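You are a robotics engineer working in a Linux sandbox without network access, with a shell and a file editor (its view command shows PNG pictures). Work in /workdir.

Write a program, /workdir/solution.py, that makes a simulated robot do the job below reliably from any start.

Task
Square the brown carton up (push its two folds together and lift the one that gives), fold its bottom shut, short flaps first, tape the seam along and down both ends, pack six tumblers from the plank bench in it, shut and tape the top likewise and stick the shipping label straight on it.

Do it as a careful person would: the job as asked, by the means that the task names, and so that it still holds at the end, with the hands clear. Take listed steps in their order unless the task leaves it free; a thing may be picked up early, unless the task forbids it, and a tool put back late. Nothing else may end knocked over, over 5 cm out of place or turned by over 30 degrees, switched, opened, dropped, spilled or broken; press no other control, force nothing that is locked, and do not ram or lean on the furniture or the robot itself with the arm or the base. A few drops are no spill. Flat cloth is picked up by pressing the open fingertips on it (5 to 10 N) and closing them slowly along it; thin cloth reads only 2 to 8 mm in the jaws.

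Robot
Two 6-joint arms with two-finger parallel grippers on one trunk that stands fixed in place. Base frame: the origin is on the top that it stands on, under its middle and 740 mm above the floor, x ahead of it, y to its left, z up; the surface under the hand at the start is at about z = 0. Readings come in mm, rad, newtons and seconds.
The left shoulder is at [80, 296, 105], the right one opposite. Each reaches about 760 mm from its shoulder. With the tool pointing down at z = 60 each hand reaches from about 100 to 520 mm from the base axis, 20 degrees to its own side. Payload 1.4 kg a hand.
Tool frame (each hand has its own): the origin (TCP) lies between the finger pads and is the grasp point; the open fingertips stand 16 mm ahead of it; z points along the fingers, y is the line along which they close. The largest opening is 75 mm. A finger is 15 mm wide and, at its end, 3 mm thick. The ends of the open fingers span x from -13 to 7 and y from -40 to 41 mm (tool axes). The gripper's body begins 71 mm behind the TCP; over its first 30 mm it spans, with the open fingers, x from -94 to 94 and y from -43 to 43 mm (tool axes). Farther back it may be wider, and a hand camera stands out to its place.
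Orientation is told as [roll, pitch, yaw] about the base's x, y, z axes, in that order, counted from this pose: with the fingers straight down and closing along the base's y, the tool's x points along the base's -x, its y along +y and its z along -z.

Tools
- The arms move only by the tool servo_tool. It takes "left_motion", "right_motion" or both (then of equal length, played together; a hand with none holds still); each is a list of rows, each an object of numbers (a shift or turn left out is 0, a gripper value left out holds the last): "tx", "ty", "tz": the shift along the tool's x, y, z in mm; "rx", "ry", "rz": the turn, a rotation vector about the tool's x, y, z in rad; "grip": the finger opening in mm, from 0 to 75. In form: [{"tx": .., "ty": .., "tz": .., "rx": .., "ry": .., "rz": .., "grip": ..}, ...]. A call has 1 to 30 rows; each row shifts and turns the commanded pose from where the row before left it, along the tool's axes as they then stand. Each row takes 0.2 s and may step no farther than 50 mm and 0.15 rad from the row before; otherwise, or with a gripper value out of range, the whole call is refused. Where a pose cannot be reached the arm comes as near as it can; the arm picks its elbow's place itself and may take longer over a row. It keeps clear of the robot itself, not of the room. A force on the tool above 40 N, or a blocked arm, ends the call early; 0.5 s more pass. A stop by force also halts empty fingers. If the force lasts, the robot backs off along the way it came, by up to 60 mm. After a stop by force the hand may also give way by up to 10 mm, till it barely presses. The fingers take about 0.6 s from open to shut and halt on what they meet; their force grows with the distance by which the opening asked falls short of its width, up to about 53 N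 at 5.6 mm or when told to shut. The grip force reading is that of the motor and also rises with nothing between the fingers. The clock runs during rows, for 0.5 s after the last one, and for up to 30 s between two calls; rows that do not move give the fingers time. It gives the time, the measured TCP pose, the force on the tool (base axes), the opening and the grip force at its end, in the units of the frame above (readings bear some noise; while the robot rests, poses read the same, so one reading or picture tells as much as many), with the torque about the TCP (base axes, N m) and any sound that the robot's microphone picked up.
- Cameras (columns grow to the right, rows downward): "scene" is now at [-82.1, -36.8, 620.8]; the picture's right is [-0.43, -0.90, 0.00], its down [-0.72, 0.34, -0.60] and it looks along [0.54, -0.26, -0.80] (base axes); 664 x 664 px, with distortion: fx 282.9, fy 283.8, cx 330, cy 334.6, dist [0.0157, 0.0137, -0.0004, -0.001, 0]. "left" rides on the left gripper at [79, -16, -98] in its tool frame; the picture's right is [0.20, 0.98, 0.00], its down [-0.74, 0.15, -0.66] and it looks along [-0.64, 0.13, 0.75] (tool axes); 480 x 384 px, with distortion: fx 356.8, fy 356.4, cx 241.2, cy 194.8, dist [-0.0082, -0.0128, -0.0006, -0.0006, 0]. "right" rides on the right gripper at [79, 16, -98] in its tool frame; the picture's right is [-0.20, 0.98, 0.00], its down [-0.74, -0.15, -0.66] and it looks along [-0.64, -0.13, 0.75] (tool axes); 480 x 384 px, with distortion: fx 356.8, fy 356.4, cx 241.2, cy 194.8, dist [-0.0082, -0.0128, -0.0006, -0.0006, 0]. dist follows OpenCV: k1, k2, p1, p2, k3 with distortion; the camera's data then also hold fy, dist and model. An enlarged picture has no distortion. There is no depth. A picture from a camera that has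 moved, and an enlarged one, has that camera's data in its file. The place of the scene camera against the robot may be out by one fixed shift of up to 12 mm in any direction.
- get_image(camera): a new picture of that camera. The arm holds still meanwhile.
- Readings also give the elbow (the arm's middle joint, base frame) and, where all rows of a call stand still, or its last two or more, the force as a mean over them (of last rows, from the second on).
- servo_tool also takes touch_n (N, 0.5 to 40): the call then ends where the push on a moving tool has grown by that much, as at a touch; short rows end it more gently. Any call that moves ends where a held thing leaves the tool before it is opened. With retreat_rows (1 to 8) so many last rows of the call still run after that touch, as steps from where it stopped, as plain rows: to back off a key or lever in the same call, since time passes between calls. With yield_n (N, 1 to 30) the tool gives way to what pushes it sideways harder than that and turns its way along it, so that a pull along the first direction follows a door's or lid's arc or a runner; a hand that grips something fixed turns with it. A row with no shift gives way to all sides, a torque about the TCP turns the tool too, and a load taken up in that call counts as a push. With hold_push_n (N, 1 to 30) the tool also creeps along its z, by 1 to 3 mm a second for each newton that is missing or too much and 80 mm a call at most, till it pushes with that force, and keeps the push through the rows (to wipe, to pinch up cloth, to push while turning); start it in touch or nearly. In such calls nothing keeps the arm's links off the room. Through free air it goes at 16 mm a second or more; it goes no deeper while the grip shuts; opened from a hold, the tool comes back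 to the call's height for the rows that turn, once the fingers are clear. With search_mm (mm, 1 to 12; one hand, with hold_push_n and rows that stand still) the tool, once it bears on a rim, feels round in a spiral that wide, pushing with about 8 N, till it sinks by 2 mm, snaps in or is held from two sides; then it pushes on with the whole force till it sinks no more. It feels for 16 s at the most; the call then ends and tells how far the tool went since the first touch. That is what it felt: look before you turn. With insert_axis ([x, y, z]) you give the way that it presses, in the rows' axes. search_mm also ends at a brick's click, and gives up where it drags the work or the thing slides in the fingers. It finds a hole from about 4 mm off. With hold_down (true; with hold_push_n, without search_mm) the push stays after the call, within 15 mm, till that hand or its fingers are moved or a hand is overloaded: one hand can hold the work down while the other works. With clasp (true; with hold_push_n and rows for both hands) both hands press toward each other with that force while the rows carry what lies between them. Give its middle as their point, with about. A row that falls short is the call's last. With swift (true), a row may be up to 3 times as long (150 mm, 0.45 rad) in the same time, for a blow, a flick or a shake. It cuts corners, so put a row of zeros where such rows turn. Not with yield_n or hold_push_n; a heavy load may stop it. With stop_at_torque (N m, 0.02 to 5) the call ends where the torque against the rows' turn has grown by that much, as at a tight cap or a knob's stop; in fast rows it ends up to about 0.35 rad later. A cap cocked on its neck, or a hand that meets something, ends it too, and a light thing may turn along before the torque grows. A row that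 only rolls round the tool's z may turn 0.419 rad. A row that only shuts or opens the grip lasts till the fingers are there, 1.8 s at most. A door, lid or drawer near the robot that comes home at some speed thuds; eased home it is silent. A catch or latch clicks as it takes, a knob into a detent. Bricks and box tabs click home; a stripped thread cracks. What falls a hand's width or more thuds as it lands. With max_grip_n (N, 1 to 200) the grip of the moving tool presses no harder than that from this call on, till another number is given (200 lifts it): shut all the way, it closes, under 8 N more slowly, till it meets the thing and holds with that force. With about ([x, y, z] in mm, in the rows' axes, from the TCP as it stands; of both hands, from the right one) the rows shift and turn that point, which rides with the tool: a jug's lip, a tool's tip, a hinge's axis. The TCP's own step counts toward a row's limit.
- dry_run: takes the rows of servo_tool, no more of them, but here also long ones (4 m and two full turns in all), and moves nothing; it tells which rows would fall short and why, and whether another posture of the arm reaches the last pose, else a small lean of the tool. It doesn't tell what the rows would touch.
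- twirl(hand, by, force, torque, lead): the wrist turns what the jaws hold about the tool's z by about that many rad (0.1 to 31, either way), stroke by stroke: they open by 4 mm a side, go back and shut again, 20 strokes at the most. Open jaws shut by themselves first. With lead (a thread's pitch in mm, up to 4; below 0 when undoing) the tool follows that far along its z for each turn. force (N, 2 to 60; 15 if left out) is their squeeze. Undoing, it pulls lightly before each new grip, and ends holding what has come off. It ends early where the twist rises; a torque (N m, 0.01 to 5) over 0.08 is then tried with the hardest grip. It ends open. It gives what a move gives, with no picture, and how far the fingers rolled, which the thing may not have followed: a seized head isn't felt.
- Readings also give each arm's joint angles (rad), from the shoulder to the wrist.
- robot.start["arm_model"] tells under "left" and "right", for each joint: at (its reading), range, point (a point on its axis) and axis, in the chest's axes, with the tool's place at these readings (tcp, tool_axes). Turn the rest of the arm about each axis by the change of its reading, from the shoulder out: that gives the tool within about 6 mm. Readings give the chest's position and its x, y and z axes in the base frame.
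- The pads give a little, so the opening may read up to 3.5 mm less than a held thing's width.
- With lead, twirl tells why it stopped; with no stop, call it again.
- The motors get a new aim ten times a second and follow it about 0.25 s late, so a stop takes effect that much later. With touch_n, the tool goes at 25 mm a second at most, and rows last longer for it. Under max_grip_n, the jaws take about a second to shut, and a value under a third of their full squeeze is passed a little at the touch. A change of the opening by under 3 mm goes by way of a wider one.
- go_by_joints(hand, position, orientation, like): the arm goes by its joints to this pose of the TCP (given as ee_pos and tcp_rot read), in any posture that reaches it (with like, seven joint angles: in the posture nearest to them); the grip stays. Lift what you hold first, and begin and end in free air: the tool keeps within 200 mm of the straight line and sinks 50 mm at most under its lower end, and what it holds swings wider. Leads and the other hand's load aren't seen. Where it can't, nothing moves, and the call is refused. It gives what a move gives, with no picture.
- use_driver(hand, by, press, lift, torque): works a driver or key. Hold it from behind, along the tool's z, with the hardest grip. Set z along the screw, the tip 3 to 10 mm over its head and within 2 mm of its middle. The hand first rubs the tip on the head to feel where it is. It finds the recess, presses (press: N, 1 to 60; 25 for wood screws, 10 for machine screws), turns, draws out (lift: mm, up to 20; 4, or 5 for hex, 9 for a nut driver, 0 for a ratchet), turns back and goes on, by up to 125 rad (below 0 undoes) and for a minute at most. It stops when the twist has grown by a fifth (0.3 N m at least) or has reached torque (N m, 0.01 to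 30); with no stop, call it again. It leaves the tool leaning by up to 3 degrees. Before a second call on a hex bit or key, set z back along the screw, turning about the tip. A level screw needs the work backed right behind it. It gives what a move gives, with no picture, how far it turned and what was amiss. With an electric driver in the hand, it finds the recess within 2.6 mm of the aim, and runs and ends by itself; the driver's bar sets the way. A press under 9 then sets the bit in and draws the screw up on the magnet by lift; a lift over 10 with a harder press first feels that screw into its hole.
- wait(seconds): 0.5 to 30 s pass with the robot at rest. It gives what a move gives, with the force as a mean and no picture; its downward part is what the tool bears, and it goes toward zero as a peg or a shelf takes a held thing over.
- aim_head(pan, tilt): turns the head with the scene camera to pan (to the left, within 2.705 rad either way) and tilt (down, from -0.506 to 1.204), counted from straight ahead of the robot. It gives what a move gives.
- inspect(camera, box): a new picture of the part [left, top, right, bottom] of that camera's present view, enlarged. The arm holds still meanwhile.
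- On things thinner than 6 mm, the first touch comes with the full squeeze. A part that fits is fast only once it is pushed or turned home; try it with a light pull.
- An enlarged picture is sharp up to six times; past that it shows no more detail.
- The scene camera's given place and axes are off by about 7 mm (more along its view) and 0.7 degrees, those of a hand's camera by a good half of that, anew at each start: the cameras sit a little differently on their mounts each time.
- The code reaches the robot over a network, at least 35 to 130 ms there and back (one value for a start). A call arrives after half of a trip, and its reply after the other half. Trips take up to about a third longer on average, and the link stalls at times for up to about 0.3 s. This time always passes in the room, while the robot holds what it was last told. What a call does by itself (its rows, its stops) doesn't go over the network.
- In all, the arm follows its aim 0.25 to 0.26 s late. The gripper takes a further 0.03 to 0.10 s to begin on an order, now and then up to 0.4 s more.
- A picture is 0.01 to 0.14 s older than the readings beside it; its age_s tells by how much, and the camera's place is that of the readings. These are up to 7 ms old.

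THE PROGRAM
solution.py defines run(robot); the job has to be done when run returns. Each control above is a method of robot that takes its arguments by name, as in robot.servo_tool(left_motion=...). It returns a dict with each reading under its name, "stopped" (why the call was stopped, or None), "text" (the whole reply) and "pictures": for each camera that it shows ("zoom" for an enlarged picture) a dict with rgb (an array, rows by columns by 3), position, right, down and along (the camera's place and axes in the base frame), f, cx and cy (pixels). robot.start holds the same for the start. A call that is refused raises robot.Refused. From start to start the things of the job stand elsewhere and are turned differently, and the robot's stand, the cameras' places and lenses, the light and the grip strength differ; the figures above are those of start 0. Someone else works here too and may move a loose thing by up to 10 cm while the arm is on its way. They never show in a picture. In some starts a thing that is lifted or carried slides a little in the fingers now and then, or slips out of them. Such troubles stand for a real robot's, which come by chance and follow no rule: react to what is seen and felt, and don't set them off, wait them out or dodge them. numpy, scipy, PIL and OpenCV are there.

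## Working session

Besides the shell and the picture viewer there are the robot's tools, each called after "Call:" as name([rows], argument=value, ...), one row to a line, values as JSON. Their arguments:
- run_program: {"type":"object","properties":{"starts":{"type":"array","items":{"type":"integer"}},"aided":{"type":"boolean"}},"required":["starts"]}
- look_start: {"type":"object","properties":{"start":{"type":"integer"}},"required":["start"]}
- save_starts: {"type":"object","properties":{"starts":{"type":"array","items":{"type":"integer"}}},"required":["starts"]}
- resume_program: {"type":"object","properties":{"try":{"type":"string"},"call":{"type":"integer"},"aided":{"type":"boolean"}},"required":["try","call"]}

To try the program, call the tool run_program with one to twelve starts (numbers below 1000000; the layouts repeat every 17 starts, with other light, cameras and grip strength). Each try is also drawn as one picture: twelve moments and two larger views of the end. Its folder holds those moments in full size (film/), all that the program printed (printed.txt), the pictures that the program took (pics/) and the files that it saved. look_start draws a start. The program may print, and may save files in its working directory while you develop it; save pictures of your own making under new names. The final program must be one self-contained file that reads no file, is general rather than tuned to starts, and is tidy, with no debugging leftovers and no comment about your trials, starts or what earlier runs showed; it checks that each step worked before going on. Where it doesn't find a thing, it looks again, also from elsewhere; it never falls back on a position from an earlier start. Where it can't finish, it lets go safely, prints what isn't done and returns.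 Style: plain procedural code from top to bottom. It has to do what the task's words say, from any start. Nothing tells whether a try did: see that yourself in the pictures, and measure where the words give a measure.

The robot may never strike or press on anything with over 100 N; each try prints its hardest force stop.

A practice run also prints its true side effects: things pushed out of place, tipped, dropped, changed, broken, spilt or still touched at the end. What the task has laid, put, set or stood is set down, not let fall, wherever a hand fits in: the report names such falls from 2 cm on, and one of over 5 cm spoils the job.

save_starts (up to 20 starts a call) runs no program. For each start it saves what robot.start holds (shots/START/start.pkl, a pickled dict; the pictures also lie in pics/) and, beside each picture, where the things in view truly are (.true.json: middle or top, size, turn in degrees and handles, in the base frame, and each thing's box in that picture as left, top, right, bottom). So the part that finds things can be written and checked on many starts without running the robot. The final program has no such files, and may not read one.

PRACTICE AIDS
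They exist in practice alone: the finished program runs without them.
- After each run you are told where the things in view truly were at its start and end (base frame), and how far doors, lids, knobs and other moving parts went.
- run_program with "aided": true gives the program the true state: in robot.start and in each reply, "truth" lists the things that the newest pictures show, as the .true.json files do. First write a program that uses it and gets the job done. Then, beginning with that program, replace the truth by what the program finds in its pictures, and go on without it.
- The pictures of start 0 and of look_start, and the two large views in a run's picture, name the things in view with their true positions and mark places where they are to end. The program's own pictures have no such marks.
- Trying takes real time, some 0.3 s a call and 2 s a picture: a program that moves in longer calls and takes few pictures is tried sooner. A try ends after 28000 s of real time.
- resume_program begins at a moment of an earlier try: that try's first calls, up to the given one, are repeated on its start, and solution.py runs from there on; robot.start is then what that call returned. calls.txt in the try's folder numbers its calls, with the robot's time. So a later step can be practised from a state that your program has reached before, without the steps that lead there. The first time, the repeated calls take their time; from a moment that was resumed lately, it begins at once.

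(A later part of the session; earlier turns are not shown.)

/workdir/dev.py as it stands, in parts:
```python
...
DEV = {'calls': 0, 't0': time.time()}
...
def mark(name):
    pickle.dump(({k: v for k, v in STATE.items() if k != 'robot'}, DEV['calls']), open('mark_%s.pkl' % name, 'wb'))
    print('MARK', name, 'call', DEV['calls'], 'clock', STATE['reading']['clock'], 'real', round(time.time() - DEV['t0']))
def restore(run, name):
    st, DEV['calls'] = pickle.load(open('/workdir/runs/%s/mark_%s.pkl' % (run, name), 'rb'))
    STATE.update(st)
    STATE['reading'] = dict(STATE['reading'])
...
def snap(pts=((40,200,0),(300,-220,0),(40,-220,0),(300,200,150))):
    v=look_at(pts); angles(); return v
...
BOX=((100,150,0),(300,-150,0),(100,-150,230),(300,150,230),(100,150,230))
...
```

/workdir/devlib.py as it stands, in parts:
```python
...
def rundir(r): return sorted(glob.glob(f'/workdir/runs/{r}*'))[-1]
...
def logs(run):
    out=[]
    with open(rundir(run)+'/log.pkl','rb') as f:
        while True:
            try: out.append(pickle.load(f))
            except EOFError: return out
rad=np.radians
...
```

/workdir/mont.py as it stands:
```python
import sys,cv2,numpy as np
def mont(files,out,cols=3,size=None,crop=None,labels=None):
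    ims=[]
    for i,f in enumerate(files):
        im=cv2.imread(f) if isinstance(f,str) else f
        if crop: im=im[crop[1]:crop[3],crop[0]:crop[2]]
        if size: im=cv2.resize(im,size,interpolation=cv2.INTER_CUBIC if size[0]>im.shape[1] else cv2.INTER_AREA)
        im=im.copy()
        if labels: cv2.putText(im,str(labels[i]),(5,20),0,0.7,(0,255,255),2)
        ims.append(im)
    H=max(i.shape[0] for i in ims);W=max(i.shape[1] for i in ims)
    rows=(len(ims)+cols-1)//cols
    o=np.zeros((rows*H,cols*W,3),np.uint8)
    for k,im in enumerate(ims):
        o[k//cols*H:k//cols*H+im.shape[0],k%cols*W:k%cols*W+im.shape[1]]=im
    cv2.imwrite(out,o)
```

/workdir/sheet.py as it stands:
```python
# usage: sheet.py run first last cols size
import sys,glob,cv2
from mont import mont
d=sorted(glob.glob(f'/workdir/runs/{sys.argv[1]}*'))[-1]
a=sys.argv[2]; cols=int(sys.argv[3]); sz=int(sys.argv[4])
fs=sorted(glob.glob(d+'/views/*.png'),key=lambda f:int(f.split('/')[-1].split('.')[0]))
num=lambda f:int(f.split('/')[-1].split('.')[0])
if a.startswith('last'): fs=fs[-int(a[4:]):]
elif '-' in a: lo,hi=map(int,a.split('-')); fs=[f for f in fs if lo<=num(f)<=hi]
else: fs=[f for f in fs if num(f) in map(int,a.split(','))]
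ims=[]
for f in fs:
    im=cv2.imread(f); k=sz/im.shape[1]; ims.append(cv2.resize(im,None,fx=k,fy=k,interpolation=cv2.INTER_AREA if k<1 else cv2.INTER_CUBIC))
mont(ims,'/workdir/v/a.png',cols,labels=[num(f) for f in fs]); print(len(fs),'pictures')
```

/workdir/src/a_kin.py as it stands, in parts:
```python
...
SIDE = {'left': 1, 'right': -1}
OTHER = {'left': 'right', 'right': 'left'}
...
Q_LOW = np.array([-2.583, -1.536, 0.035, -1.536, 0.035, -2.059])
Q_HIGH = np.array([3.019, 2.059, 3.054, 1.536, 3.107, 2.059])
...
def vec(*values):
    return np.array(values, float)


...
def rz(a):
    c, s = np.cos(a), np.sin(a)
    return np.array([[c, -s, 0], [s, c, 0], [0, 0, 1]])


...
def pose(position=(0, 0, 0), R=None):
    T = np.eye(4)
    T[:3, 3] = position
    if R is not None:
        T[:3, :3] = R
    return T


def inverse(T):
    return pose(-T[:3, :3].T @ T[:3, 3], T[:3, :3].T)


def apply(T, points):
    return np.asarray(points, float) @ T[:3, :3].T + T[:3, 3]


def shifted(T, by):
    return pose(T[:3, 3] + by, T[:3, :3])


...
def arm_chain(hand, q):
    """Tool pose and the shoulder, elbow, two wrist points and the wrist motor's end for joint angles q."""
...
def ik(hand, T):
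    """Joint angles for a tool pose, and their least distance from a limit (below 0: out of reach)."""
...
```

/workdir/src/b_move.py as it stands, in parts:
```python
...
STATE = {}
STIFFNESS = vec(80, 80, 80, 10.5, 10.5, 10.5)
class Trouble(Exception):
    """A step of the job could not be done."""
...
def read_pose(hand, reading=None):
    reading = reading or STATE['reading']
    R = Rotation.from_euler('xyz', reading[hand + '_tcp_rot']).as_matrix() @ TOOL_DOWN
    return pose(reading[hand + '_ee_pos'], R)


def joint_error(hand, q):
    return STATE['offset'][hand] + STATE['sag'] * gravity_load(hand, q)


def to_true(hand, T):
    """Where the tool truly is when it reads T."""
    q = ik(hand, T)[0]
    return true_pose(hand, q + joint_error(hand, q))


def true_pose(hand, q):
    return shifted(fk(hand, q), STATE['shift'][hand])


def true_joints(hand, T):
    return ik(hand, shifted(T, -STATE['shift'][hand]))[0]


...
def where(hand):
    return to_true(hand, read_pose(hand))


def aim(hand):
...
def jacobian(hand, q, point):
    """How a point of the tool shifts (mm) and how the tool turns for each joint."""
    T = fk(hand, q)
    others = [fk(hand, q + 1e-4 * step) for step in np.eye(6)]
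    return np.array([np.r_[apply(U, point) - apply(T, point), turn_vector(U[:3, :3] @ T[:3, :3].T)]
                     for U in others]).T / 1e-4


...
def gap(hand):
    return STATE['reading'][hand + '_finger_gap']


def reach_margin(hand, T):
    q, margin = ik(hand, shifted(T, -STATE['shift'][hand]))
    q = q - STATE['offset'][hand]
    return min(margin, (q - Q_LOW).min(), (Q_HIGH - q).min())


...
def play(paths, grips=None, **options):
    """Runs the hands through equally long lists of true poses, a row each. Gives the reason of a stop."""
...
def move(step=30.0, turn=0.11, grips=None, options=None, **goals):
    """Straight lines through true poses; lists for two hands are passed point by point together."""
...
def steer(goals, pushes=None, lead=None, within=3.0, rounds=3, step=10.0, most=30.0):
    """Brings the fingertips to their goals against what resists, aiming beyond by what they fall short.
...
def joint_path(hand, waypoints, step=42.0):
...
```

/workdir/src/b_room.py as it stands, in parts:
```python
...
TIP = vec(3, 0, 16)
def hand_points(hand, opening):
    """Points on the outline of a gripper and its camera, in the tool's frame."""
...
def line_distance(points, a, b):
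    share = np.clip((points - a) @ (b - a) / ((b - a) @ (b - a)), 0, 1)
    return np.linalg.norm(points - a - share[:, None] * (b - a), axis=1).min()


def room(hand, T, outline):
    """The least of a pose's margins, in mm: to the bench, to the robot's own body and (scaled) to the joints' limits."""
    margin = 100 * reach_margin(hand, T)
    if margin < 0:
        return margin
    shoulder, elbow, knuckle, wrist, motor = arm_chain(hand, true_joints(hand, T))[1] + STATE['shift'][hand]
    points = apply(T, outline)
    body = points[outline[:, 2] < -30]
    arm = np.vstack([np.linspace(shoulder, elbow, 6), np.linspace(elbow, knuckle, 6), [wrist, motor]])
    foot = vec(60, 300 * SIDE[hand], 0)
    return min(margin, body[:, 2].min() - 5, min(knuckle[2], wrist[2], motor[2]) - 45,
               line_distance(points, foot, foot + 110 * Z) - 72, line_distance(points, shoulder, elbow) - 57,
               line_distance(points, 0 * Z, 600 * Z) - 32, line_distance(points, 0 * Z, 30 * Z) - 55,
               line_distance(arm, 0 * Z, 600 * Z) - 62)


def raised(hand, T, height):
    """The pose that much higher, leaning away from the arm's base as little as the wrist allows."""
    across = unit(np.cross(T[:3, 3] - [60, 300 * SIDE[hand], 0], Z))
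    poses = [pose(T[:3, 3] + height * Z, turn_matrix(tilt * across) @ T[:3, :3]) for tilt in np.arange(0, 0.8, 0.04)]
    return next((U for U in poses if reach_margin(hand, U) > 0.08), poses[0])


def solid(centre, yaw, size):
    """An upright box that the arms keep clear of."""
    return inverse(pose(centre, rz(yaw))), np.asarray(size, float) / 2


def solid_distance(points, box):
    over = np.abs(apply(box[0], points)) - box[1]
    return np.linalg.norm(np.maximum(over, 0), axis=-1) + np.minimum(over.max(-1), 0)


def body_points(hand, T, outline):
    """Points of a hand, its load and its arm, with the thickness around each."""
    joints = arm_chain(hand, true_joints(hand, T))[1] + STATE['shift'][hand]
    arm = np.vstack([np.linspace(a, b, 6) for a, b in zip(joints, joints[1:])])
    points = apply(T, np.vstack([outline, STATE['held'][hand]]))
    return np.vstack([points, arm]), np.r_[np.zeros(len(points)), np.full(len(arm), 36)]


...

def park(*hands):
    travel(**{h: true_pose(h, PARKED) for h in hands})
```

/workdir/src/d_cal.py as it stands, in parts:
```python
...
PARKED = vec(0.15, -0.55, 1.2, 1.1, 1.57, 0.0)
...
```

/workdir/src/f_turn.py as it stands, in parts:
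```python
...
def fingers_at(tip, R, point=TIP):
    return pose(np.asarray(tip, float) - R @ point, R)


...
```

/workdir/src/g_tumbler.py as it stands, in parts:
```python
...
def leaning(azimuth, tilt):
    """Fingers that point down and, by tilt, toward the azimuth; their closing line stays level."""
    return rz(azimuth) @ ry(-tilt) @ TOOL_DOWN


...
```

```bash
cd /workdir
python3 - <<'EOF'
s=open('/workdir/src/b_room.py').read()
a=s.index('def room(hand'); b=s.index('def raised(')
s=s[:a]+'''def postures(hand, T, outline):
    """Points of a hand and its arm, as they truly stand and as the robot reckons them, with the thickness around each."""
    q = true_joints(hand, T)
    clouds = []
    for angles, shift in ((q, STATE['shift'][hand]), (q - joint_error(hand, q), 0)):
        tool, joints = arm_chain(hand, angles)
        arm = joints[:-1, None] + np.linspace(0, 1, 6)[:, None] * np.diff(joints, axis=0)[:, None]
        clouds.append(np.vstack([arm.reshape(-1, 3), apply(tool, outline)]) + shift)
    return clouds, np.r_[np.full(24, 36), np.zeros(len(outline))]


def body_room(hand, clouds, outline):
    margin = min(clouds[0][24:][outline[:, 2] < -30, 2].min() - 5, clouds[0][12:24, 2].min() - 45)
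    foot = vec(60, 300 * SIDE[hand], 0)
    for cloud, shift in zip(clouds, (STATE['shift'][hand], 0)):
        arm, points = cloud[:24], cloud[24:]
        margin = min(margin, line_distance(points - shift, foot, foot + 110 * Z) - 72,
                     line_distance(points, arm[0], arm[5]) - 57, line_distance(points, 0 * Z, 600 * Z) - 32,
                     line_distance(points, 0 * Z, 30 * Z) - 55, line_distance(arm, 0 * Z, 600 * Z) - 62)
    return margin


def room(hand, T, outline):
    """The least of a pose's margins, in mm: to the bench, to the robot's own body and (scaled) to the joints' limits."""
    margin = 100 * reach_margin(hand, T)
    return margin if margin < 0 else min(margin, body_room(hand, postures(hand, T, outline)[0], outline))


'''+s[b:]
a=s.index('def body_points('); b=s.index('def park(')
s=s[:a]+'''def arm_at(hand, T=None, opening=None):
    """The points of an arm, for the other one to keep clear of."""
    return postures(hand, aim(hand) if T is None else T, hand_points(hand, gap(hand) if opening is None else opening))


def clearance(hand, T, outline, ignore=(), other=None, floor=-np.inf):
    """Like room, and also to the things on the bench, to the other arm, and of the lowest point to a floor."""
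    margin = 100 * reach_margin(hand, T)
    if margin < 0:
        return margin - 30
    clouds, thick = postures(hand, T, outline)
    margin = min(margin + 15, body_room(hand, clouds, outline))
    load = apply(T, STATE['held'][hand])
    points, around = np.vstack([clouds[0], load]), np.r_[thick, np.zeros(len(load))]
    margin = min(margin, points[:, 2].min() - floor)
    for name, box in STATE['solids'].items():
        if name not in ignore:
            margin = min(margin, (solid_distance(points, box) - around).min())
    if other is not None:
        for own, size, theirs in ((points, around, other[0][0]), (clouds[1], thick, other[0][1])):
            margin = min(margin, (cdist(own, theirs) - size[:, None] - other[1]).min() - 10)
    return margin


def joint_ways(first, last):
    """Lists of joint angles to pass: straight, then more and more raised, then by ever wider detours."""
    yield [first, last]
    lift = vec(0, 1, 1, 1, 1, 0)
    for up, over in sorted(itertools.product((0, 0.3, 0.6, 1), repeat=2), key=sum)[1:]:
        yield [first] + [q + share * lift * (PARKED - q) for q, share in ((first, up), (last, over)) if share] + [last]
    chance = np.random.default_rng(0)
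    for spread in np.linspace(0.15, 0.7, 300):
        vias = first + np.outer((0.3, 0.7), last - first) + spread * (chance.normal(size=6) + chance.normal(size=(2, 6)) / 2)
        yield [first, *np.clip(vias, Q_LOW + 0.25, Q_HIGH - 0.25), last]


def plan_way(hand, goal, opening, other):
    """The first of these ways that keeps 25 mm from everything, or as much as its ends allow."""
    outline = hand_points(hand, opening)
    ends = [(T[:3, 3], clearance(hand, T, outline, other=other, floor=0)) for T in (aim(hand), goal)]
    best = (-np.inf, None)
    for way in joint_ways(true_joints(hand, aim(hand)), true_joints(hand, goal)):
        spare = np.inf
        for q in np.vstack([np.linspace(a, b, 2 + int(np.abs(b - a).max() / 0.07))[1:] for a, b in zip(way, way[1:])]):
            T = true_pose(hand, q)
            needed = min(25, *(margin - 4 + 0.15 * np.linalg.norm(T[:3, 3] - end) for end, margin in ends))
            spare = min(spare, clearance(hand, T, outline, other=other, floor=0) - needed)
            if spare < best[0]:
                break
        best = max(best, (spare, way), key=lambda option: option[0])
        if spare >= 0:
            break
    if best[0] < 0 or min(m for _, m in ends) < 8: print('   tight way', hand, round(best[0]), [round(m) for _, m in ends])  # DEV
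    if best[0] < -18:
        raise Trouble('no free way for the %s arm' % hand)
    return joint_path(hand, best[1])


def travel(grips=None, **goals):
    """Takes one hand or both through free air to poses that may lie far off."""
    paths = {}
    for hand, goal in goals.items():
        if reach_margin(hand, goal) < 0:
            raise Trouble('the %s hand cannot reach its goal' % hand)
        opening = max((grips or {}).get(hand, 0), gap(hand))
        paths[hand] = plan_way(hand, goal, opening, None if OTHER[hand] in goals else arm_at(OTHER[hand]))
    count = max(map(len, paths.values()))
    paths = {h: p + p[-1:] * (count - len(p)) for h, p in paths.items()}
    if len(paths) == 2 and min(clearance('left', A, hand_points('left', 75), STATE['solids'], arm_at('right', B, 75))
                               for A, B in list(zip(paths['left'], paths['right']))[2:-2] or [goals.values()]) < 0:
        for hand, goal in goals.items():
            travel(grips, **{hand: goal})
    elif play(paths, grips):
        raise Trouble('an arm met something on its way')


'''+s[b:]
open('/workdir/src/b_room.py','w').write(s)
EOF
cat > t.py <<'EOF'
from devlib import *
import time
st,_=pickle.load(open('runs/040_start2/mark_holding.pkl','rb')); STATE.update(st)
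C=STATE['C']; print(STATE['shift'],STATE['offset'])
def P(h,i,z,lean=60,yaw=0.45,x=0):
    inw=-SIDE[h]*Y; return C@fingers_at(vec(x,0,95+z)-(72-i)*inw,rz(yaw*SIDE[h])@leaning(-SIDE[h]*np.pi/2,rad(lean)))
other=arm_at('left'); o=hand_points('right',0)
for lean in (45,60,70):
  for yaw in (0,0.45,0.8):
    for x in (-60,0,60):
      print(lean,yaw,x,[round(clearance('right',P('right',i,z,lean,-yaw,x),o,['carton'],other)) for i,z in ((-25,45),(15,45),(38,40),(42,2))],[round(clearance('right',P('right',i,z,lean,yaw,x),o,['carton'],other)) for i,z in ((-25,45),(15,45),(38,40),(42,2))])
t=time.time(); path=plan_way('right',P('right',-25,45),0,other); print(time.time()-t,len(path))
print([round(clearance('right',T,o,other=other)) for T in path])
EOF
python3 t.py
```

```text
{'left': array([28.21, -3.28, -7.08]), 'right': array([-5.09,  2.69, -3.36])} {'left': array([ 0.  ,  0.  , -0.01,  0.13,  0.02, -0.02]), 'right': array([ 0.  , -0.01, -0.02,  0.  ,  0.01, -0.02])}
45 0 -60 [23, -9, -22, -21] [23, -9, -22, -21]
45 0 0 [22, -5, -8, -3] [22, -5, -8, -3]
45 0 60 [31, 2, -7, -2] [31, 2, -7, -2]
45 0.45 -60 [-37, -21, -32, -7] [-10, -5, -9, -19]
45 0.45 0 [-38, -6, -8, -7] [12, -11, -14, -22]
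45 0.45 60 [-42, -30, 4, -4] [20, -7, -13, -2]
45 0.8 -60 [-55, -42, -32, -9] [-13, 2, -5, -11]
45 0.8 0 [-59, -50, -43, -2] [0, -19, -26, -40]
45 0.8 60 [-66, -60, -54, -39] [15, -8, -12, -22]
60 0 -60 [18, 16, -3, -2] [18, 16, -3, -2]
60 0 0 [34, 15, 2, 2] [34, 15, 2, 2]
60 0 60 [40, 24, 9, 4] [40, 24, 9, 4]
60 0.45 -60 [-57, -33, -9, -6] [-39, -29, -14, -17]
60 0.45 0 [-57, -39, -2, -3] [11, 7, 0, -2]
60 0.45 60 [-62, -47, -36, 14] [40, 7, -4, -7]
60 0.8 -60 [-78, -61, -51, -45] [-44, -7, -6, -4]
60 0.8 0 [-82, -70, -63, -57] [-16, 0, -4, -3]
60 0.8 60 [-88, -82, -77, -64] [24, -7, -20, -5]
70 0 -60 [-46, 11, 5, 14] [-46, 11, 5, 14]
70 0 0 [18, 27, 8, 17] [18, 27, 8, 17]
70 0 60 [28, 31, 13, 18] [28, 31, 13, 18]
70 0.45 -60 [-82, -53, -32, 3] [-46, -33, -18, -10]
70 0.45 0 [-81, -59, -43, -40] [8, 20, 11, 12]
70 0.45 60 [-80, -66, -55, -48] [58, 22, 5, 7]
70 0.8 -60 [-100, -86, -77, -75] [-50, -13, -4, -2]
70 0.8 0 [-101, -91, -84, -83] [-21, 5, 3, -1]
70 0.8 60 [-102, -98, -94, -88] [35, 4, -3, -5]
   tight way right 4 [4, 11]
3.2426910400390625 32
[27, 37, 38, 41, 47, 50, 45, 40, 40, 40, 40, 40, 40, 40, 40, 40, 40, 40, 40, 40, 40, 40, 40, 46, 51, 57, 62, 64, 53, 43, 30, 11]
```

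```bash
cd /workdir; cat > t.py <<'EOF'
from devlib import *
import time
st,_=pickle.load(open('runs/040_start2/mark_holding.pkl','rb')); STATE.update(st)
C=pose((205,-38,0),rz(rad(11)))
def P(h,i,z,lean=60,yaw=0.45,x=0,roll=0):
    inw=-SIDE[h]*Y; return C@fingers_at(vec(x,0,95+z)-(72-i)*inw,rz(yaw*SIDE[h])@leaning(-SIDE[h]*np.pi/2,rad(lean))@rz(roll))
other=arm_at('left',C@fingers_at((0,25,91),leaning(-np.pi/2,0.35)),75); o=hand_points('right',0)
STATE['solids']={'c':solid((205,-38,48),rad(11),(208,148,96))}
res=[]
for lean in (40,50,60,70):
  for yaw in (-0.4,0,0.4):
    for x in (-40,0,40):
      for roll in (-1.5,-1,0,1,1.5):
        m=[round(clearance('right',P('right',i,z,lean,yaw,x,roll),o,[],other)) for i,z in ((-25,45),(15,45),(38,40),(55,30),(50,15))]
        res.append((min(m),lean,yaw,x,roll,m))
for r in sorted(res)[::-1][:14]: print(r)
EOF
python3 t.py
```

```text
(12, 70, 0.4, 0, 1.5, [29, 33, 16, 13, 12])
(11, 60, 0.4, 0, 1.5, [45, 32, 15, 13, 11])
(10, 50, 0.4, 0, 1.5, [48, 32, 15, 11, 10])
(9, 60, 0.4, 0, 1, [18, 31, 12, 10, 9])
(9, 60, 0, 0, 1.5, [19, 31, 12, 12, 9])
(7, 70, 0.4, 40, 1, [35, 36, 20, 7, 10])
(7, 70, 0, 40, 1.5, [32, 36, 19, 7, 12])
(7, 70, 0, 0, 1, [19, 30, 11, 7, 10])
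(7, 60, 0.4, 40, 1, [44, 34, 18, 7, 11])
(7, 60, 0, 40, 1.5, [42, 36, 19, 7, 12])
(7, 50, 0, 0, 1.5, [32, 31, 12, 7, 8])
(6, 70, 0.4, 40, 1.5, [47, 35, 19, 6, 12])
(6, 70, 0, 0, 1.5, [6, 31, 13, 12, 10])
(6, 70, 0, 0, 0, [19, 31, 11, 6, 7])
```

```bash
cd /workdir; cat >> src/b_room.py <<'EOF'


def roomiest(hand, ways, opening=0, ignore=(), other=None, extra=lambda T: np.inf):
    """Of several lists of poses, the first with ample clearance or else the clearest, and its margin."""
    outline = hand_points(hand, opening)
    best = (-np.inf, None)
    for way in ways:
        margin = 25
        for T in way:
            margin = min(margin, clearance(hand, T, outline, ignore, other), extra(T))
            if margin <= best[0]:
                break
        else:
            best = (margin, way)
    return best
EOF
cat > src/h_flaps.py <<'EOF'


# ---------------------------------------------------------------- flaps

def tip_in(frame, hand):
    return apply(inverse(frame), apply(where(hand), TIP))


def fold_top_short_flaps(carton):
    """Folds both short flaps onto the tumblers and leaves the left hand's open fingers on them."""
    def holder(x, z):
        return carton @ fingers_at((x, 25, 91 + z), leaning(-np.pi / 2, 0.35))

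    def pusher(x, z):
        return carton @ fingers_at((x, 10, 91 + z), leaning(1.05, 0.9) @ rz(-1.0))

    along = carton[:3, 0]
    travel({'left': 75, 'right': 0}, left=raised('left', holder(84, 48), 50), right=raised('right', pusher(-122, 46), 50))
    move(step=15, left=holder(84, 0), right=pusher(-122, 46))
    steer({'left': holder(65, 0), 'right': pusher(-114, 46)}, rounds=2)
    lead = None
    for x, z, push in ((-90, 46, 3), (-80, 46, 3), (-62, 40, 3)):
        lead = steer({'right': pusher(x, z)}, {'right': push * along}, lead, within=6, rounds=2)
        carton = carton @ pose((tip_in(carton, 'left')[0] - 66.5, 0, 0))
        print('carton', carton[:2, 3]); snap(BOX)  # DEV
    lead = steer({'right': pusher(-58, 15)}, {'right': along - 3 * Z}, within=6, rounds=2)
    steer({'right': pusher(-62, -7)}, {'right': -5 * Z}, lead, within=5)
    snap(BOX)  # DEV
    move(step=15, left=[holder(72, 0), holder(72, 48)])
    lead = None
    for x, z, push in ((50, 48, (-3, 0)), (26, 44, (-3, -1)), (14, 34, (-2, -2)), (2, 16, (-1, -3)), (0, 0, (0, -5))):
        lead = steer({'left': holder(x, z)}, {'left': push[0] * along + push[1] * Z}, lead, within=3 if x < 5 else 6)
    snap(BOX)  # DEV
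    move(step=15, right=[pusher(-66, 15), pusher(-105, 35), pusher(-122, 50)])
    snap(BOX)  # DEV
    return carton


def long_flap_poses(hand, carton, hinge, other):
    """Poses for the closed fingers on a long flap: beside it, along its fold, and off it again."""
    spots = ((-25, 85), (-25, 45), (-10, 45), (15, 45), (38, 40), (50, 22), (44, 2), (35, 35), (10, 70))
    side = SIDE[hand]
    turns = (rz(yaw * side) @ leaning(-side * np.pi / 2, lean) @ rz(-side * roll)
             for lean in (1.05, 0.85, 1.2) for yaw in (0.4, 0, 0.7) for roll in (1.5, 1.0, 0))
    margin, poses = roomiest(hand, ([carton @ fingers_at((0, side * (72 - inward), hinge + z), R) for inward, z in spots[:5]]
                                    for R in turns), ignore=['carton'], other=other)
    print('long flap', hand, margin)  # DEV
    return [fingers_at(apply(carton, (0, side * (72 - inward), hinge + z)), poses[0][:3, :3]) for inward, z in spots]


def fold_top_long_flaps(carton):
    """The right long flap takes the short ones over from the left hand, which then folds the other."""
    across = carton[:3, 1]
    poses = {'right': long_flap_poses('right', carton, 95, arm_at('left'))}
    travel(right=poses['right'][0])
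    move(step=15, right=poses['right'][1:3])
    lead = steer({'right': poses['right'][3]}, {'right': 4 * across}, within=6)
    snap(BOX)  # DEV
    lead = steer({'right': poses['right'][4]}, {'right': 3 * across - 2 * Z}, lead, within=6)
    snap(BOX)  # DEV
    here = where('left')
    move(step=15, left=[shifted(here, 10 * Z), raised('left', shifted(here, 10 * across), 100)])
    snap(BOX)  # DEV
    lead = steer({'right': poses['right'][5]}, {'right': 1.5 * across - 4 * Z}, within=6, rounds=2)
    steer({'right': poses['right'][6]}, {'right': -7 * Z}, lead, within=4)
    snap(BOX)  # DEV
    poses['left'] = long_flap_poses('left', carton, 95, arm_at('right'))
    move(grips={'left': 0}, left=poses['left'][:3])
    lead = None
    for T, push in zip(poses['left'][3:7], (-4 * across, -3 * across - 2 * Z, -1.5 * across - 4 * Z, -7 * Z)):
        lead = steer({'left': T}, {'left': push}, lead, within=6, rounds=2)
    snap(BOX)  # DEV
    STATE['robot'].wait(seconds=5)
    move(step=15, **{h: poses[h][7:] for h in SIDE})
    snap(BOX)  # DEV
EOF
cat > e.py <<'EOF'
def experiment():
    restore('040_start2','moved')
    C=fold_top_short_flaps(STATE['C']); STATE['C']=C; mark('holding')
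    fold_top_long_flaps(C)
    park('left','right'); snap(BOX)
EOF
./b | grep -v short
```

```text
carton [194.52 -41.26]
carton [194.52 -41.26]
carton [194.52 -41.26]
MARK holding call 400 clock 772.1000000000001 real 1
long flap right 10.943973526036771
   tight way right -15 [10, 24]
long flap left 25
   tight way left 18 [-6, 59]
   tight way right 12 [-5, 59]
MARK end call 430 clock 811.6999999999998 real 6
```

Call:
resume_program(try="040_start2", call=372, aided=true)

```text
start 2: the program ran to its end; ended at 829 s after 67 calls; force stops 0; side effects: none; picture: runs/042_start2/film.png
truly, at the start (base frame, mm): tumbler middle [269.0, 6.0, 29.0], turned -106.0 degrees; brown carton inside top [144.0, -153.0, 74.0], turned -86.0 degrees; tumbler middle [337.0, 95.0, 29.0], turned -98.0 degrees; tumbler middle [184.0, 84.0, 29.0], turned -82.0 degrees; tumbler middle [309.0, 208.0, 29.0], turned -109.0 degrees; tumbler middle [212.0, 179.0, 29.0], turned -66.0 degrees; tumbler middle [186.0, 9.0, 29.0], turned -96.0 degrees; shipping label middle [384.0, -43.0, 75.0], turned -92.0 degrees; brown carton back top flap middle [275.0, -283.0, 11.0], turned to 0.0 degrees (shut 90.0, open 0.0); carton leaflet middle [591.0, -367.0, 133.0], turned -81.0 degrees; brown carton back wall middle [194.0, -289.0, 11.0], turned to 178.0 degrees (shut 90.0, open 0.0); brown carton front top flap middle [264.0, -143.0, 2.0], turned to 0.0 degrees (shut 90.0, open 0.0); brown carton left top flap middle [258.0, -114.0, 8.0], turned to 0.0 degrees (shut 90.0, open 0.0); label feeder middle [417.0, -45.0, 38.0], turned -92.0 degrees; red tape gun middle [173.0, -487.0, 29.0], turned 15.0 degrees; brown carton left wall middle [181.0, -120.0, 8.0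], turned to 2.0 degrees (shut 90.0, open 0.0)
truly, at the end (base frame, mm): brown carton middle [139.0, 63.0, 47.0], turned 27.0 degrees; tumbler middle [403.0, 362.0, 29.0], turned -66.0 degrees; tumbler middle [256.0, 2.0, 40.0], turned -62.0 degrees; tumbler middle [153.0, 32.0, 33.0], turned -26.0 degrees; tumbler middle [221.0, 66.0, 37.0], turned -56.0 degrees; shipping label middle [384.0, -43.0, 75.0], turned -92.0 degrees; brown carton back top flap middle [203.0, -62.0, 133.0], turned to 1.4 degrees (shut 90.0, open 0.0); brown carton front top flap middle [138.0, 65.0, 129.0], turned to 1.5 degrees (shut 90.0, open 0.0); brown carton right top flap middle [234.0, 33.0, 109.0], turned to 61.3 degrees (shut 90.0, open 0.0)
truly, parts that move: brown carton back top flap turns from 90 (shut) to 0 (open) degrees: 0 at the start, -0.1 to 4.3 on the way, 1.4 at the end; brown carton back wall turns from 90 (shut) to 0 (open) degrees: 178 at the start, 90.1 to 178 on the way, 90.2 at the end; brown carton front top flap turns from 90 (shut) to 0 (open) degrees: 0 at the start, 0 to 1.5 on the way, 1.5 at the end; brown carton left top flap turns from 90 (shut) to 0 (open) degrees: 0 at the start, 0 to 110.9 on the way, 48.5 at the end; brown carton left wall turns from 90 (shut) to 0 (open) degrees: 2 at the start, 2 to 89.8 on the way, 89.8 at the end; brown carton right top flap turns from 90 (shut) to 0 (open) degrees: -0.2 at the start, -0.3 to 105.1 on the way, 61.3 at the end; brown carton right wall turns from 90 (shut) to 0 (open) degrees: 89.8 at the start, 89.8 to 89.9 on the way, 89.8 at the end; brown carton right bottom flap turns from 90 (shut) to 0 (open) degrees: 89.6 at the start, 89.6 to 89.6 on the way, 89.6 at the end
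.]
      short [-4. -3. -6.]
carton [202.22 -39.9 ]
   C=([192,35,47.0],11,88) Ft=1.4 I=([206,-37,10.0],11,None) Kt=1.3 L=89.8 Lt=25.9 R=89.8 Rb=89.6 Rt=2.7
      short [ -8.  -2. -10.]
      short [-2. -2. -2.]
carton [202.21 -39.91]
   C=([192,35,47.0],11,88) Ft=1.4 I=([206,-37,10.0],11,None) Kt=1.3 L=89.8 Lt=50.0 R=89.8 Rb=89.6 Rt=2.7
      short [-2. -3. -8.]
      short [-3. -0.  1.]
      short [-3.  3.  5.]
      short [-2.  3.  3.]
      short [-1.  4.  3.]
   C=([191,34,49.0],11,89) Ft=1.4 I=([205,-37,10.0],11,None) L=89.8 Lb=89.6 Lt=110.8 R=89.8 Rb=89.6 Rt=2.2
      short [-0. -0.  8.]
      short [ 4. -3.  3.]
      short [ 3. -1.  0.]
      short [-4.  1. -3.]
      short [-14.   1.  -7.]
      short [-5.  1. -3.]
      short [-4.  2. -2.]
      short [-17.   2.  -8.]
      short [-10.   4.  -3.]
      short [-7.  4. -2.]
      short [4. 5. 5.]
      short [8. 1. 6.]
      short [11. -4.  4.]
   C=([153,24,47.0],14,88) Ft=1.4 I=([170,-47,10.0],14,None) K=90.2 Kt=-0.1 L=89.8 Lb=89.6 Lt=108.0 Rt=98.9
   C=([152,25,47.0],14,88) Fb=88.0 Ft=1.4 I=([169,-46,10.0],14,None) Kt=0.1 Lt=29.9 R=89.8 Rb=89.6 Rt=99.3
MARK holding call 407 clock 777.2 real 55
long flap right 25
   tight way right -3 [8, 25]
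      short [-3. -2. -5.]
      short [-2. -2. -5.]
   C=([149,30,47.0],15,88) Fb=88.0 Ft=1.4 I=([168,-40,10.0],15,None) K=90.2 Kt=4.2 R=89.9 Rb=89.6 Rt=101.8
      short [-15.   0.  -8.]
      short [-14.   0.  -6.]
      short [-5.  1.  4.]
   C=([145,48,47.0],20,88) Fb=88.0 Ft=1.4 I=([170,-21,10.0],20,None) K=90.2 Kt=4.2 Lt=48.4 R=89.8 Rt=105.1
   C=([144,50,47.0],21,88) Ft=1.4 I=([170,-19,10.0],21,None) K=90.2 Kb=89.2 Kt=4.2 Lt=48.4 R=89.8 Rt=61.4
      short [-2.  8. 19.]
      short [-0. -1. -0.]
      short [7. 4. 9.]
      short [1. 0. 2.]
   C=([139,63,47.0],27,88) Ft=1.3 I=([172,-2,10.0],27,None) K=90.2 Kb=89.1 Kt=1.5 L=89.8 Lt=48.5 Rt=61.3
long flap left 25
      short [ 1. 12. -7.]
      short [ 1.  3. -4.]
      short [ 2. -8. 14.]
      short [ 0. -0.  2.]
      short [  4. -15.  20.]
      short [-1.  0.  2.]
      short [  5. -17.  19.]
      short [-0. -7. 22.]
   C=([139,63,48.0],27,89) Ft=1.5 I=([172,-2,10.0],27,None) K=90.2 Kb=89.0 Kt=1.4 R=89.8 Rb=89.6 Rt=61.3
   C=([139,63,47.0],27,88) Ft=1.5 I=([172,-2,10.0],27,None) K=90.2 Kt=1.4 Lt=48.5 R=89.8 Rb=89.6 Rt=61.3
   tight way left 19 [-6, 59]
   tight way right 13 [-5, 59]
   C=([139,63,47.0],27,88) Ft=1.5 I=([172,-2,10.0],27,None) Kt=1.4 Rt=61.3
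MARK end call 439 clock 828.5 real 126
```

```bash
cd /workdir; ./o; python3 sheet.py 042 last12 4 400
```

```text
/workdir/runs/042_start2
      short [-4. -2.  5.] [-3.  1. -1.]
      short [ 2. -1.  5.] [-1.  1. -1.]
      short [ 2. -0. -1.]
carton [198.64 -40.54]
   C=([189,33,47.0],11,88) Ft=1.4 I=([202,-38,11.0],11,None) Kt=1.3 L=89.8 Lt=12.5 R=89.8 Rb=89.6 Rt=2.2
      short [ 4. -3. -3.]
      short [-4. -3. -6.]
carton [202.22 -39.9 ]
   C=([192,35,47.0],11,88) Ft=1.4 I=([206,-37,10.0],11,None) Kt=1.3 L=89.8 Lt=25.9 R=89.8 Rb=89.6 Rt=2.7
      short [ -8.  -2. -10.]
      short [-2. -2. -2.]
carton [202.21 -39.91]
   C=([192,35,47.0],11,88) Ft=1.4 I=([206,-37,10.0],11,None) Kt=1.3 L=89.8 Lt=50.0 R=89.8 Rb=89.6 Rt=2.7
      short [-2. -3. -8.]
      short [-3. -0.  1.]
      short [-3.  3.  5.]
      short [-2.  3.  3.]
      short [-1.  4.  3.]
   C=([191,34,49.0],11,89) Ft=1.4 I=([205,-37,10.0],11,None) L=89.8 Lb=89.6 Lt=110.8 R=89.8 Rb=89.6 Rt=2.2
      short [-0. -0.  8.]
      short [ 4. -3.  3.]
      short [ 3. -1.  0.]
      short [-4.  1. -3.]
      short [-14.   1.  -7.]
      short [-5.  1. -3.]
      short [-4.  2. -2.]
      short [-17.   2.  -8.]
      short [-10.   4.  -3.]
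      short [-7.  4. -2.]
      short [4. 5. 5.]
      short [8. 1. 6.]
      short [11. -4.  4.]
   C=([153,24,47.0],14,88) Ft=1.4 I=([170,-47,10.0],14,None) K=90.2 Kt=-0.1 L=89.8 Lb=89.6 Lt=108.0 Rt=98.9
   C=([152,25,47.0],14,88) Fb=88.0 Ft=1.4 I=([169,-46,10.0],14,None) Kt=0.1 Lt=29.9 R=89.8 Rb=89.6 Rt=99.3
MARK holding call 407 clock 777.2 real 55
long flap right 25
   tight way right -3 [8, 25]
      short [-3. -2. -5.]
      short [-2. -2. -5.]
   C=([149,30,47.0],15,88) Fb=88.0 Ft=1.4 I=([168,-40,10.0],15,None) K=90.2 Kt=4.2 R=89.9 Rb=89.6 Rt=101.8
      short [-15.   0.  -8.]
      short [-14.   0.  -6.]
      short [-5.  1.  4.]
   C=([145,48,47.0],20,88) Fb=88.0 Ft=1.4 I=([170,-21,10.0],20,None) K=90.2 Kt=4.2 Lt=48.4 R=89.8 Rt=105.1
   C=([144,50,47.0],21,88) Ft=1.4 I=([170,-19,10.0],21,None) K=90.2 Kb=89.2 Kt=4.2 Lt=48.4 R=89.8 Rt=61.4
      short [-2.  8. 19.]
      short [-0. -1. -0.]
      short [7. 4. 9.]
      short [1. 0. 2.]
   C=([139,63,47.0],27,88) Ft=1.3 I=([172,-2,10.0],27,None) K=90.2 Kb=89.1 Kt=1.5 L=89.8 Lt=48.5 Rt=61.3
long flap left 25
      short [ 1. 12. -7.]
      short [ 1.  3. -4.]
      short [ 2. -8. 14.]
      short [ 0. -0.  2.]
      short [  4. -15.  20.]
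      short [-1.  0.  2.]
      short [  5. -17.  19.]
      short [-0. -7. 22.]
   C=([139,63,48.0],27,89) Ft=1.5 I=([172,-2,10.0],27,None) K=90.2 Kb=89.0 Kt=1.4 R=89.8 Rb=89.6 Rt=61.3
   C=([139,63,47.0],27,88) Ft=1.5 I=([172,-2,10.0],27,None) K=90.2 Kt=1.4 Lt=48.5 R=89.8 Rb=89.6 Rt=61.3
   tight way left 19 [-6, 59]
   tight way right 13 [-5, 59]
   C=([139,63,47.0],27,88) Ft=1.5 I=([172,-2,10.0],27,None) Kt=1.4 Rt=61.3
MARK end call 439 clock 828.5 real 126
12 pictures
```

```bash
cd /workdir; cat >> devlib.py <<'EOF'
def forces(run,mark='end',lo=0,hi=9999,point=TIP):
    st,_=pickle.load(open(rundir(run)+'/mark_%s.pkl'%mark,'rb')); STATE.update(st)
    for n,cmd,r in logs(run):
        if not lo<=n<=hi: continue
        out=[]
        for h in SIDE:
            qc=ik(h,cmd[h])[0]; q=ik(h,read_pose(h,r))[0]; tau=(qc-q)*STIFFNESS
            J=jacobian(h,q,point)[:3]*1e-3; w=1/np.array([1,1,1,.15,.15,.15])
            F=np.linalg.lstsq(J.T*w[:,None],tau*w,rcond=None)[0]
            out.append('%s tip %s F %s'%(h[0],apply(to_true(h,read_pose(h,r)),point).round(),F.round(1)))
        print(n,' | '.join(out))
EOF
cat > t.py <<'EOF'
from devlib import *
forces('042',hi=407)
EOF
python3 t.py;  python3 sheet.py 042 380-407 3 480
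```

```text
373 l tip [278.  -2. 185.] F [-0.2  0.7  1.7] | r tip [ 78. -55. 189.] F [ 0.6  1.7 -1. ]
374 l tip [274.   0.  86.] F [0.2 0.  1.9] | r tip [ 78. -53. 138.] F [-0.5 -0.8  0.8]
375 l tip [259.  -3.  86.] F [-0.5  0.5  2.1] | r tip [ 85. -52. 138.] F [-0.2  0.   0.2]
376 l tip [253.  -4.  86.] F [-0.8  1.2  4. ] | r tip [ 83. -52. 138.] F [0.1 0.3 0. ]
377 l tip [259.  -1.  86.] F [-2.2  0.5  4.1] | r tip [104. -47. 138.] F [ 4.5  1.5 -0.7]
379 l tip [263.   0.  87.] F [-2.8  0.1  4. ] | r tip [114. -41. 140.] F [ 4.9  0.8 -0.8]
380 l tip [263.   0.  87.] F [-2.8  0.1  4. ] | r tip [122. -42. 143.] F [ 4.2  0.1 -1.3]
382 l tip [263.   0.  87.] F [-2.8  0.1  4. ] | r tip [147. -39. 141.] F [ 3.3  1.4 -3.1]
383 l tip [263.   0.  87.] F [-2.8  0.1  4. ] | r tip [142. -39. 133.] F [ 2.3 -0.5 -2.1]
385 l tip [263.   0.  87.] F [-2.8  0.1  4. ] | r tip [146. -37. 114.] F [ 2.1  0.7 -4.4]
386 l tip [263.   0.  87.] F [-2.9  0.2  4. ] | r tip [146. -40. 105.] F [ 0.4 -1.4 -2.7]
387 l tip [263.  -1.  87.] F [-2.8  0.5  4.1] | r tip [142. -44.  79.] F [-0.5 -0.2 -4.7]
388 l tip [263.  -1.  87.] F [-2.8  0.5  4.1] | r tip [142. -44.  81.] F [-2.3 -2.3 -2.8]
389 l tip [262.  -2.  87.] F [-2.5  0.7  4.1] | r tip [141. -44.  81.] F [-2.7 -2.1 -2.4]
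391 l tip [267.  -2. 131.] F [-0.1  1.3  3.3] | r tip [141. -44.  81.] F [-2.7 -2.1 -2.3]
392 l tip [248.  -6. 131.] F [-2.8  0.7  3.4] | r tip [138. -45.  79.] F [-1.7 -1.6 -2.4]
393 l tip [243.  -3. 136.] F [-2.4  0.6  4.3] | r tip [137. -45.  77.] F [-1.3 -1.4 -2.4]
394 l tip [244.  -5. 139.] F [-2.   0.3  4.2] | r tip [137. -46.  77.] F [-1.3 -1.2 -2.4]
395 l tip [227. -11. 138.] F [-2.9 -0.   2.3] | r tip [136. -48.  74.] F [-0.9 -0.9 -2.2]
396 l tip [225. -14. 132.] F [-3.6 -0.5 -0. ] | r tip [136. -48.  74.] F [-0.9 -0.9 -2.1]
397 l tip [217. -14. 128.] F [-4.6 -1.  -1.1] | r tip [135. -48.  73.] F [-0.6 -0.6 -2.1]
398 l tip [215. -15. 127.] F [-5.2 -1.  -1.5] | r tip [135. -48.  73.] F [-0.6 -0.6 -2.1]
399 l tip [217. -17. 115.] F [-6.7 -2.  -4. ] | r tip [135. -49.  73.] F [-0.5 -0.6 -2.2]
400 l tip [210. -19. 110.] F [-8.3 -1.5 -4.5] | r tip [135. -49.  73.] F [-0.6 -0.6 -2.2]
401 l tip [207. -19. 109.] F [-7.8 -1.1 -5. ] | r tip [135. -49.  73.] F [-0.6 -0.6 -2.2]
402 l tip [194. -20.  86.] F [-5.   0.6 -4.6] | r tip [135. -48.  73.] F [-0.5 -0.5 -2.3]
403 l tip [190. -16.  85.] F [-4.  2. -2.] | r tip [135. -48.  73.] F [-0.5 -0.5 -2.3]
404 l tip [187. -11.  87.] F [-1.8  2.2 -1.3] | r tip [135. -48.  73.] F [-0.5 -0.5 -2.3]
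406 l tip [186. -11.  87.] F [-1.5  2.2 -1.3] | r tip [ 98. -50. 156.] F [-4.9 -2.7 -1.3]
5 pictures
```

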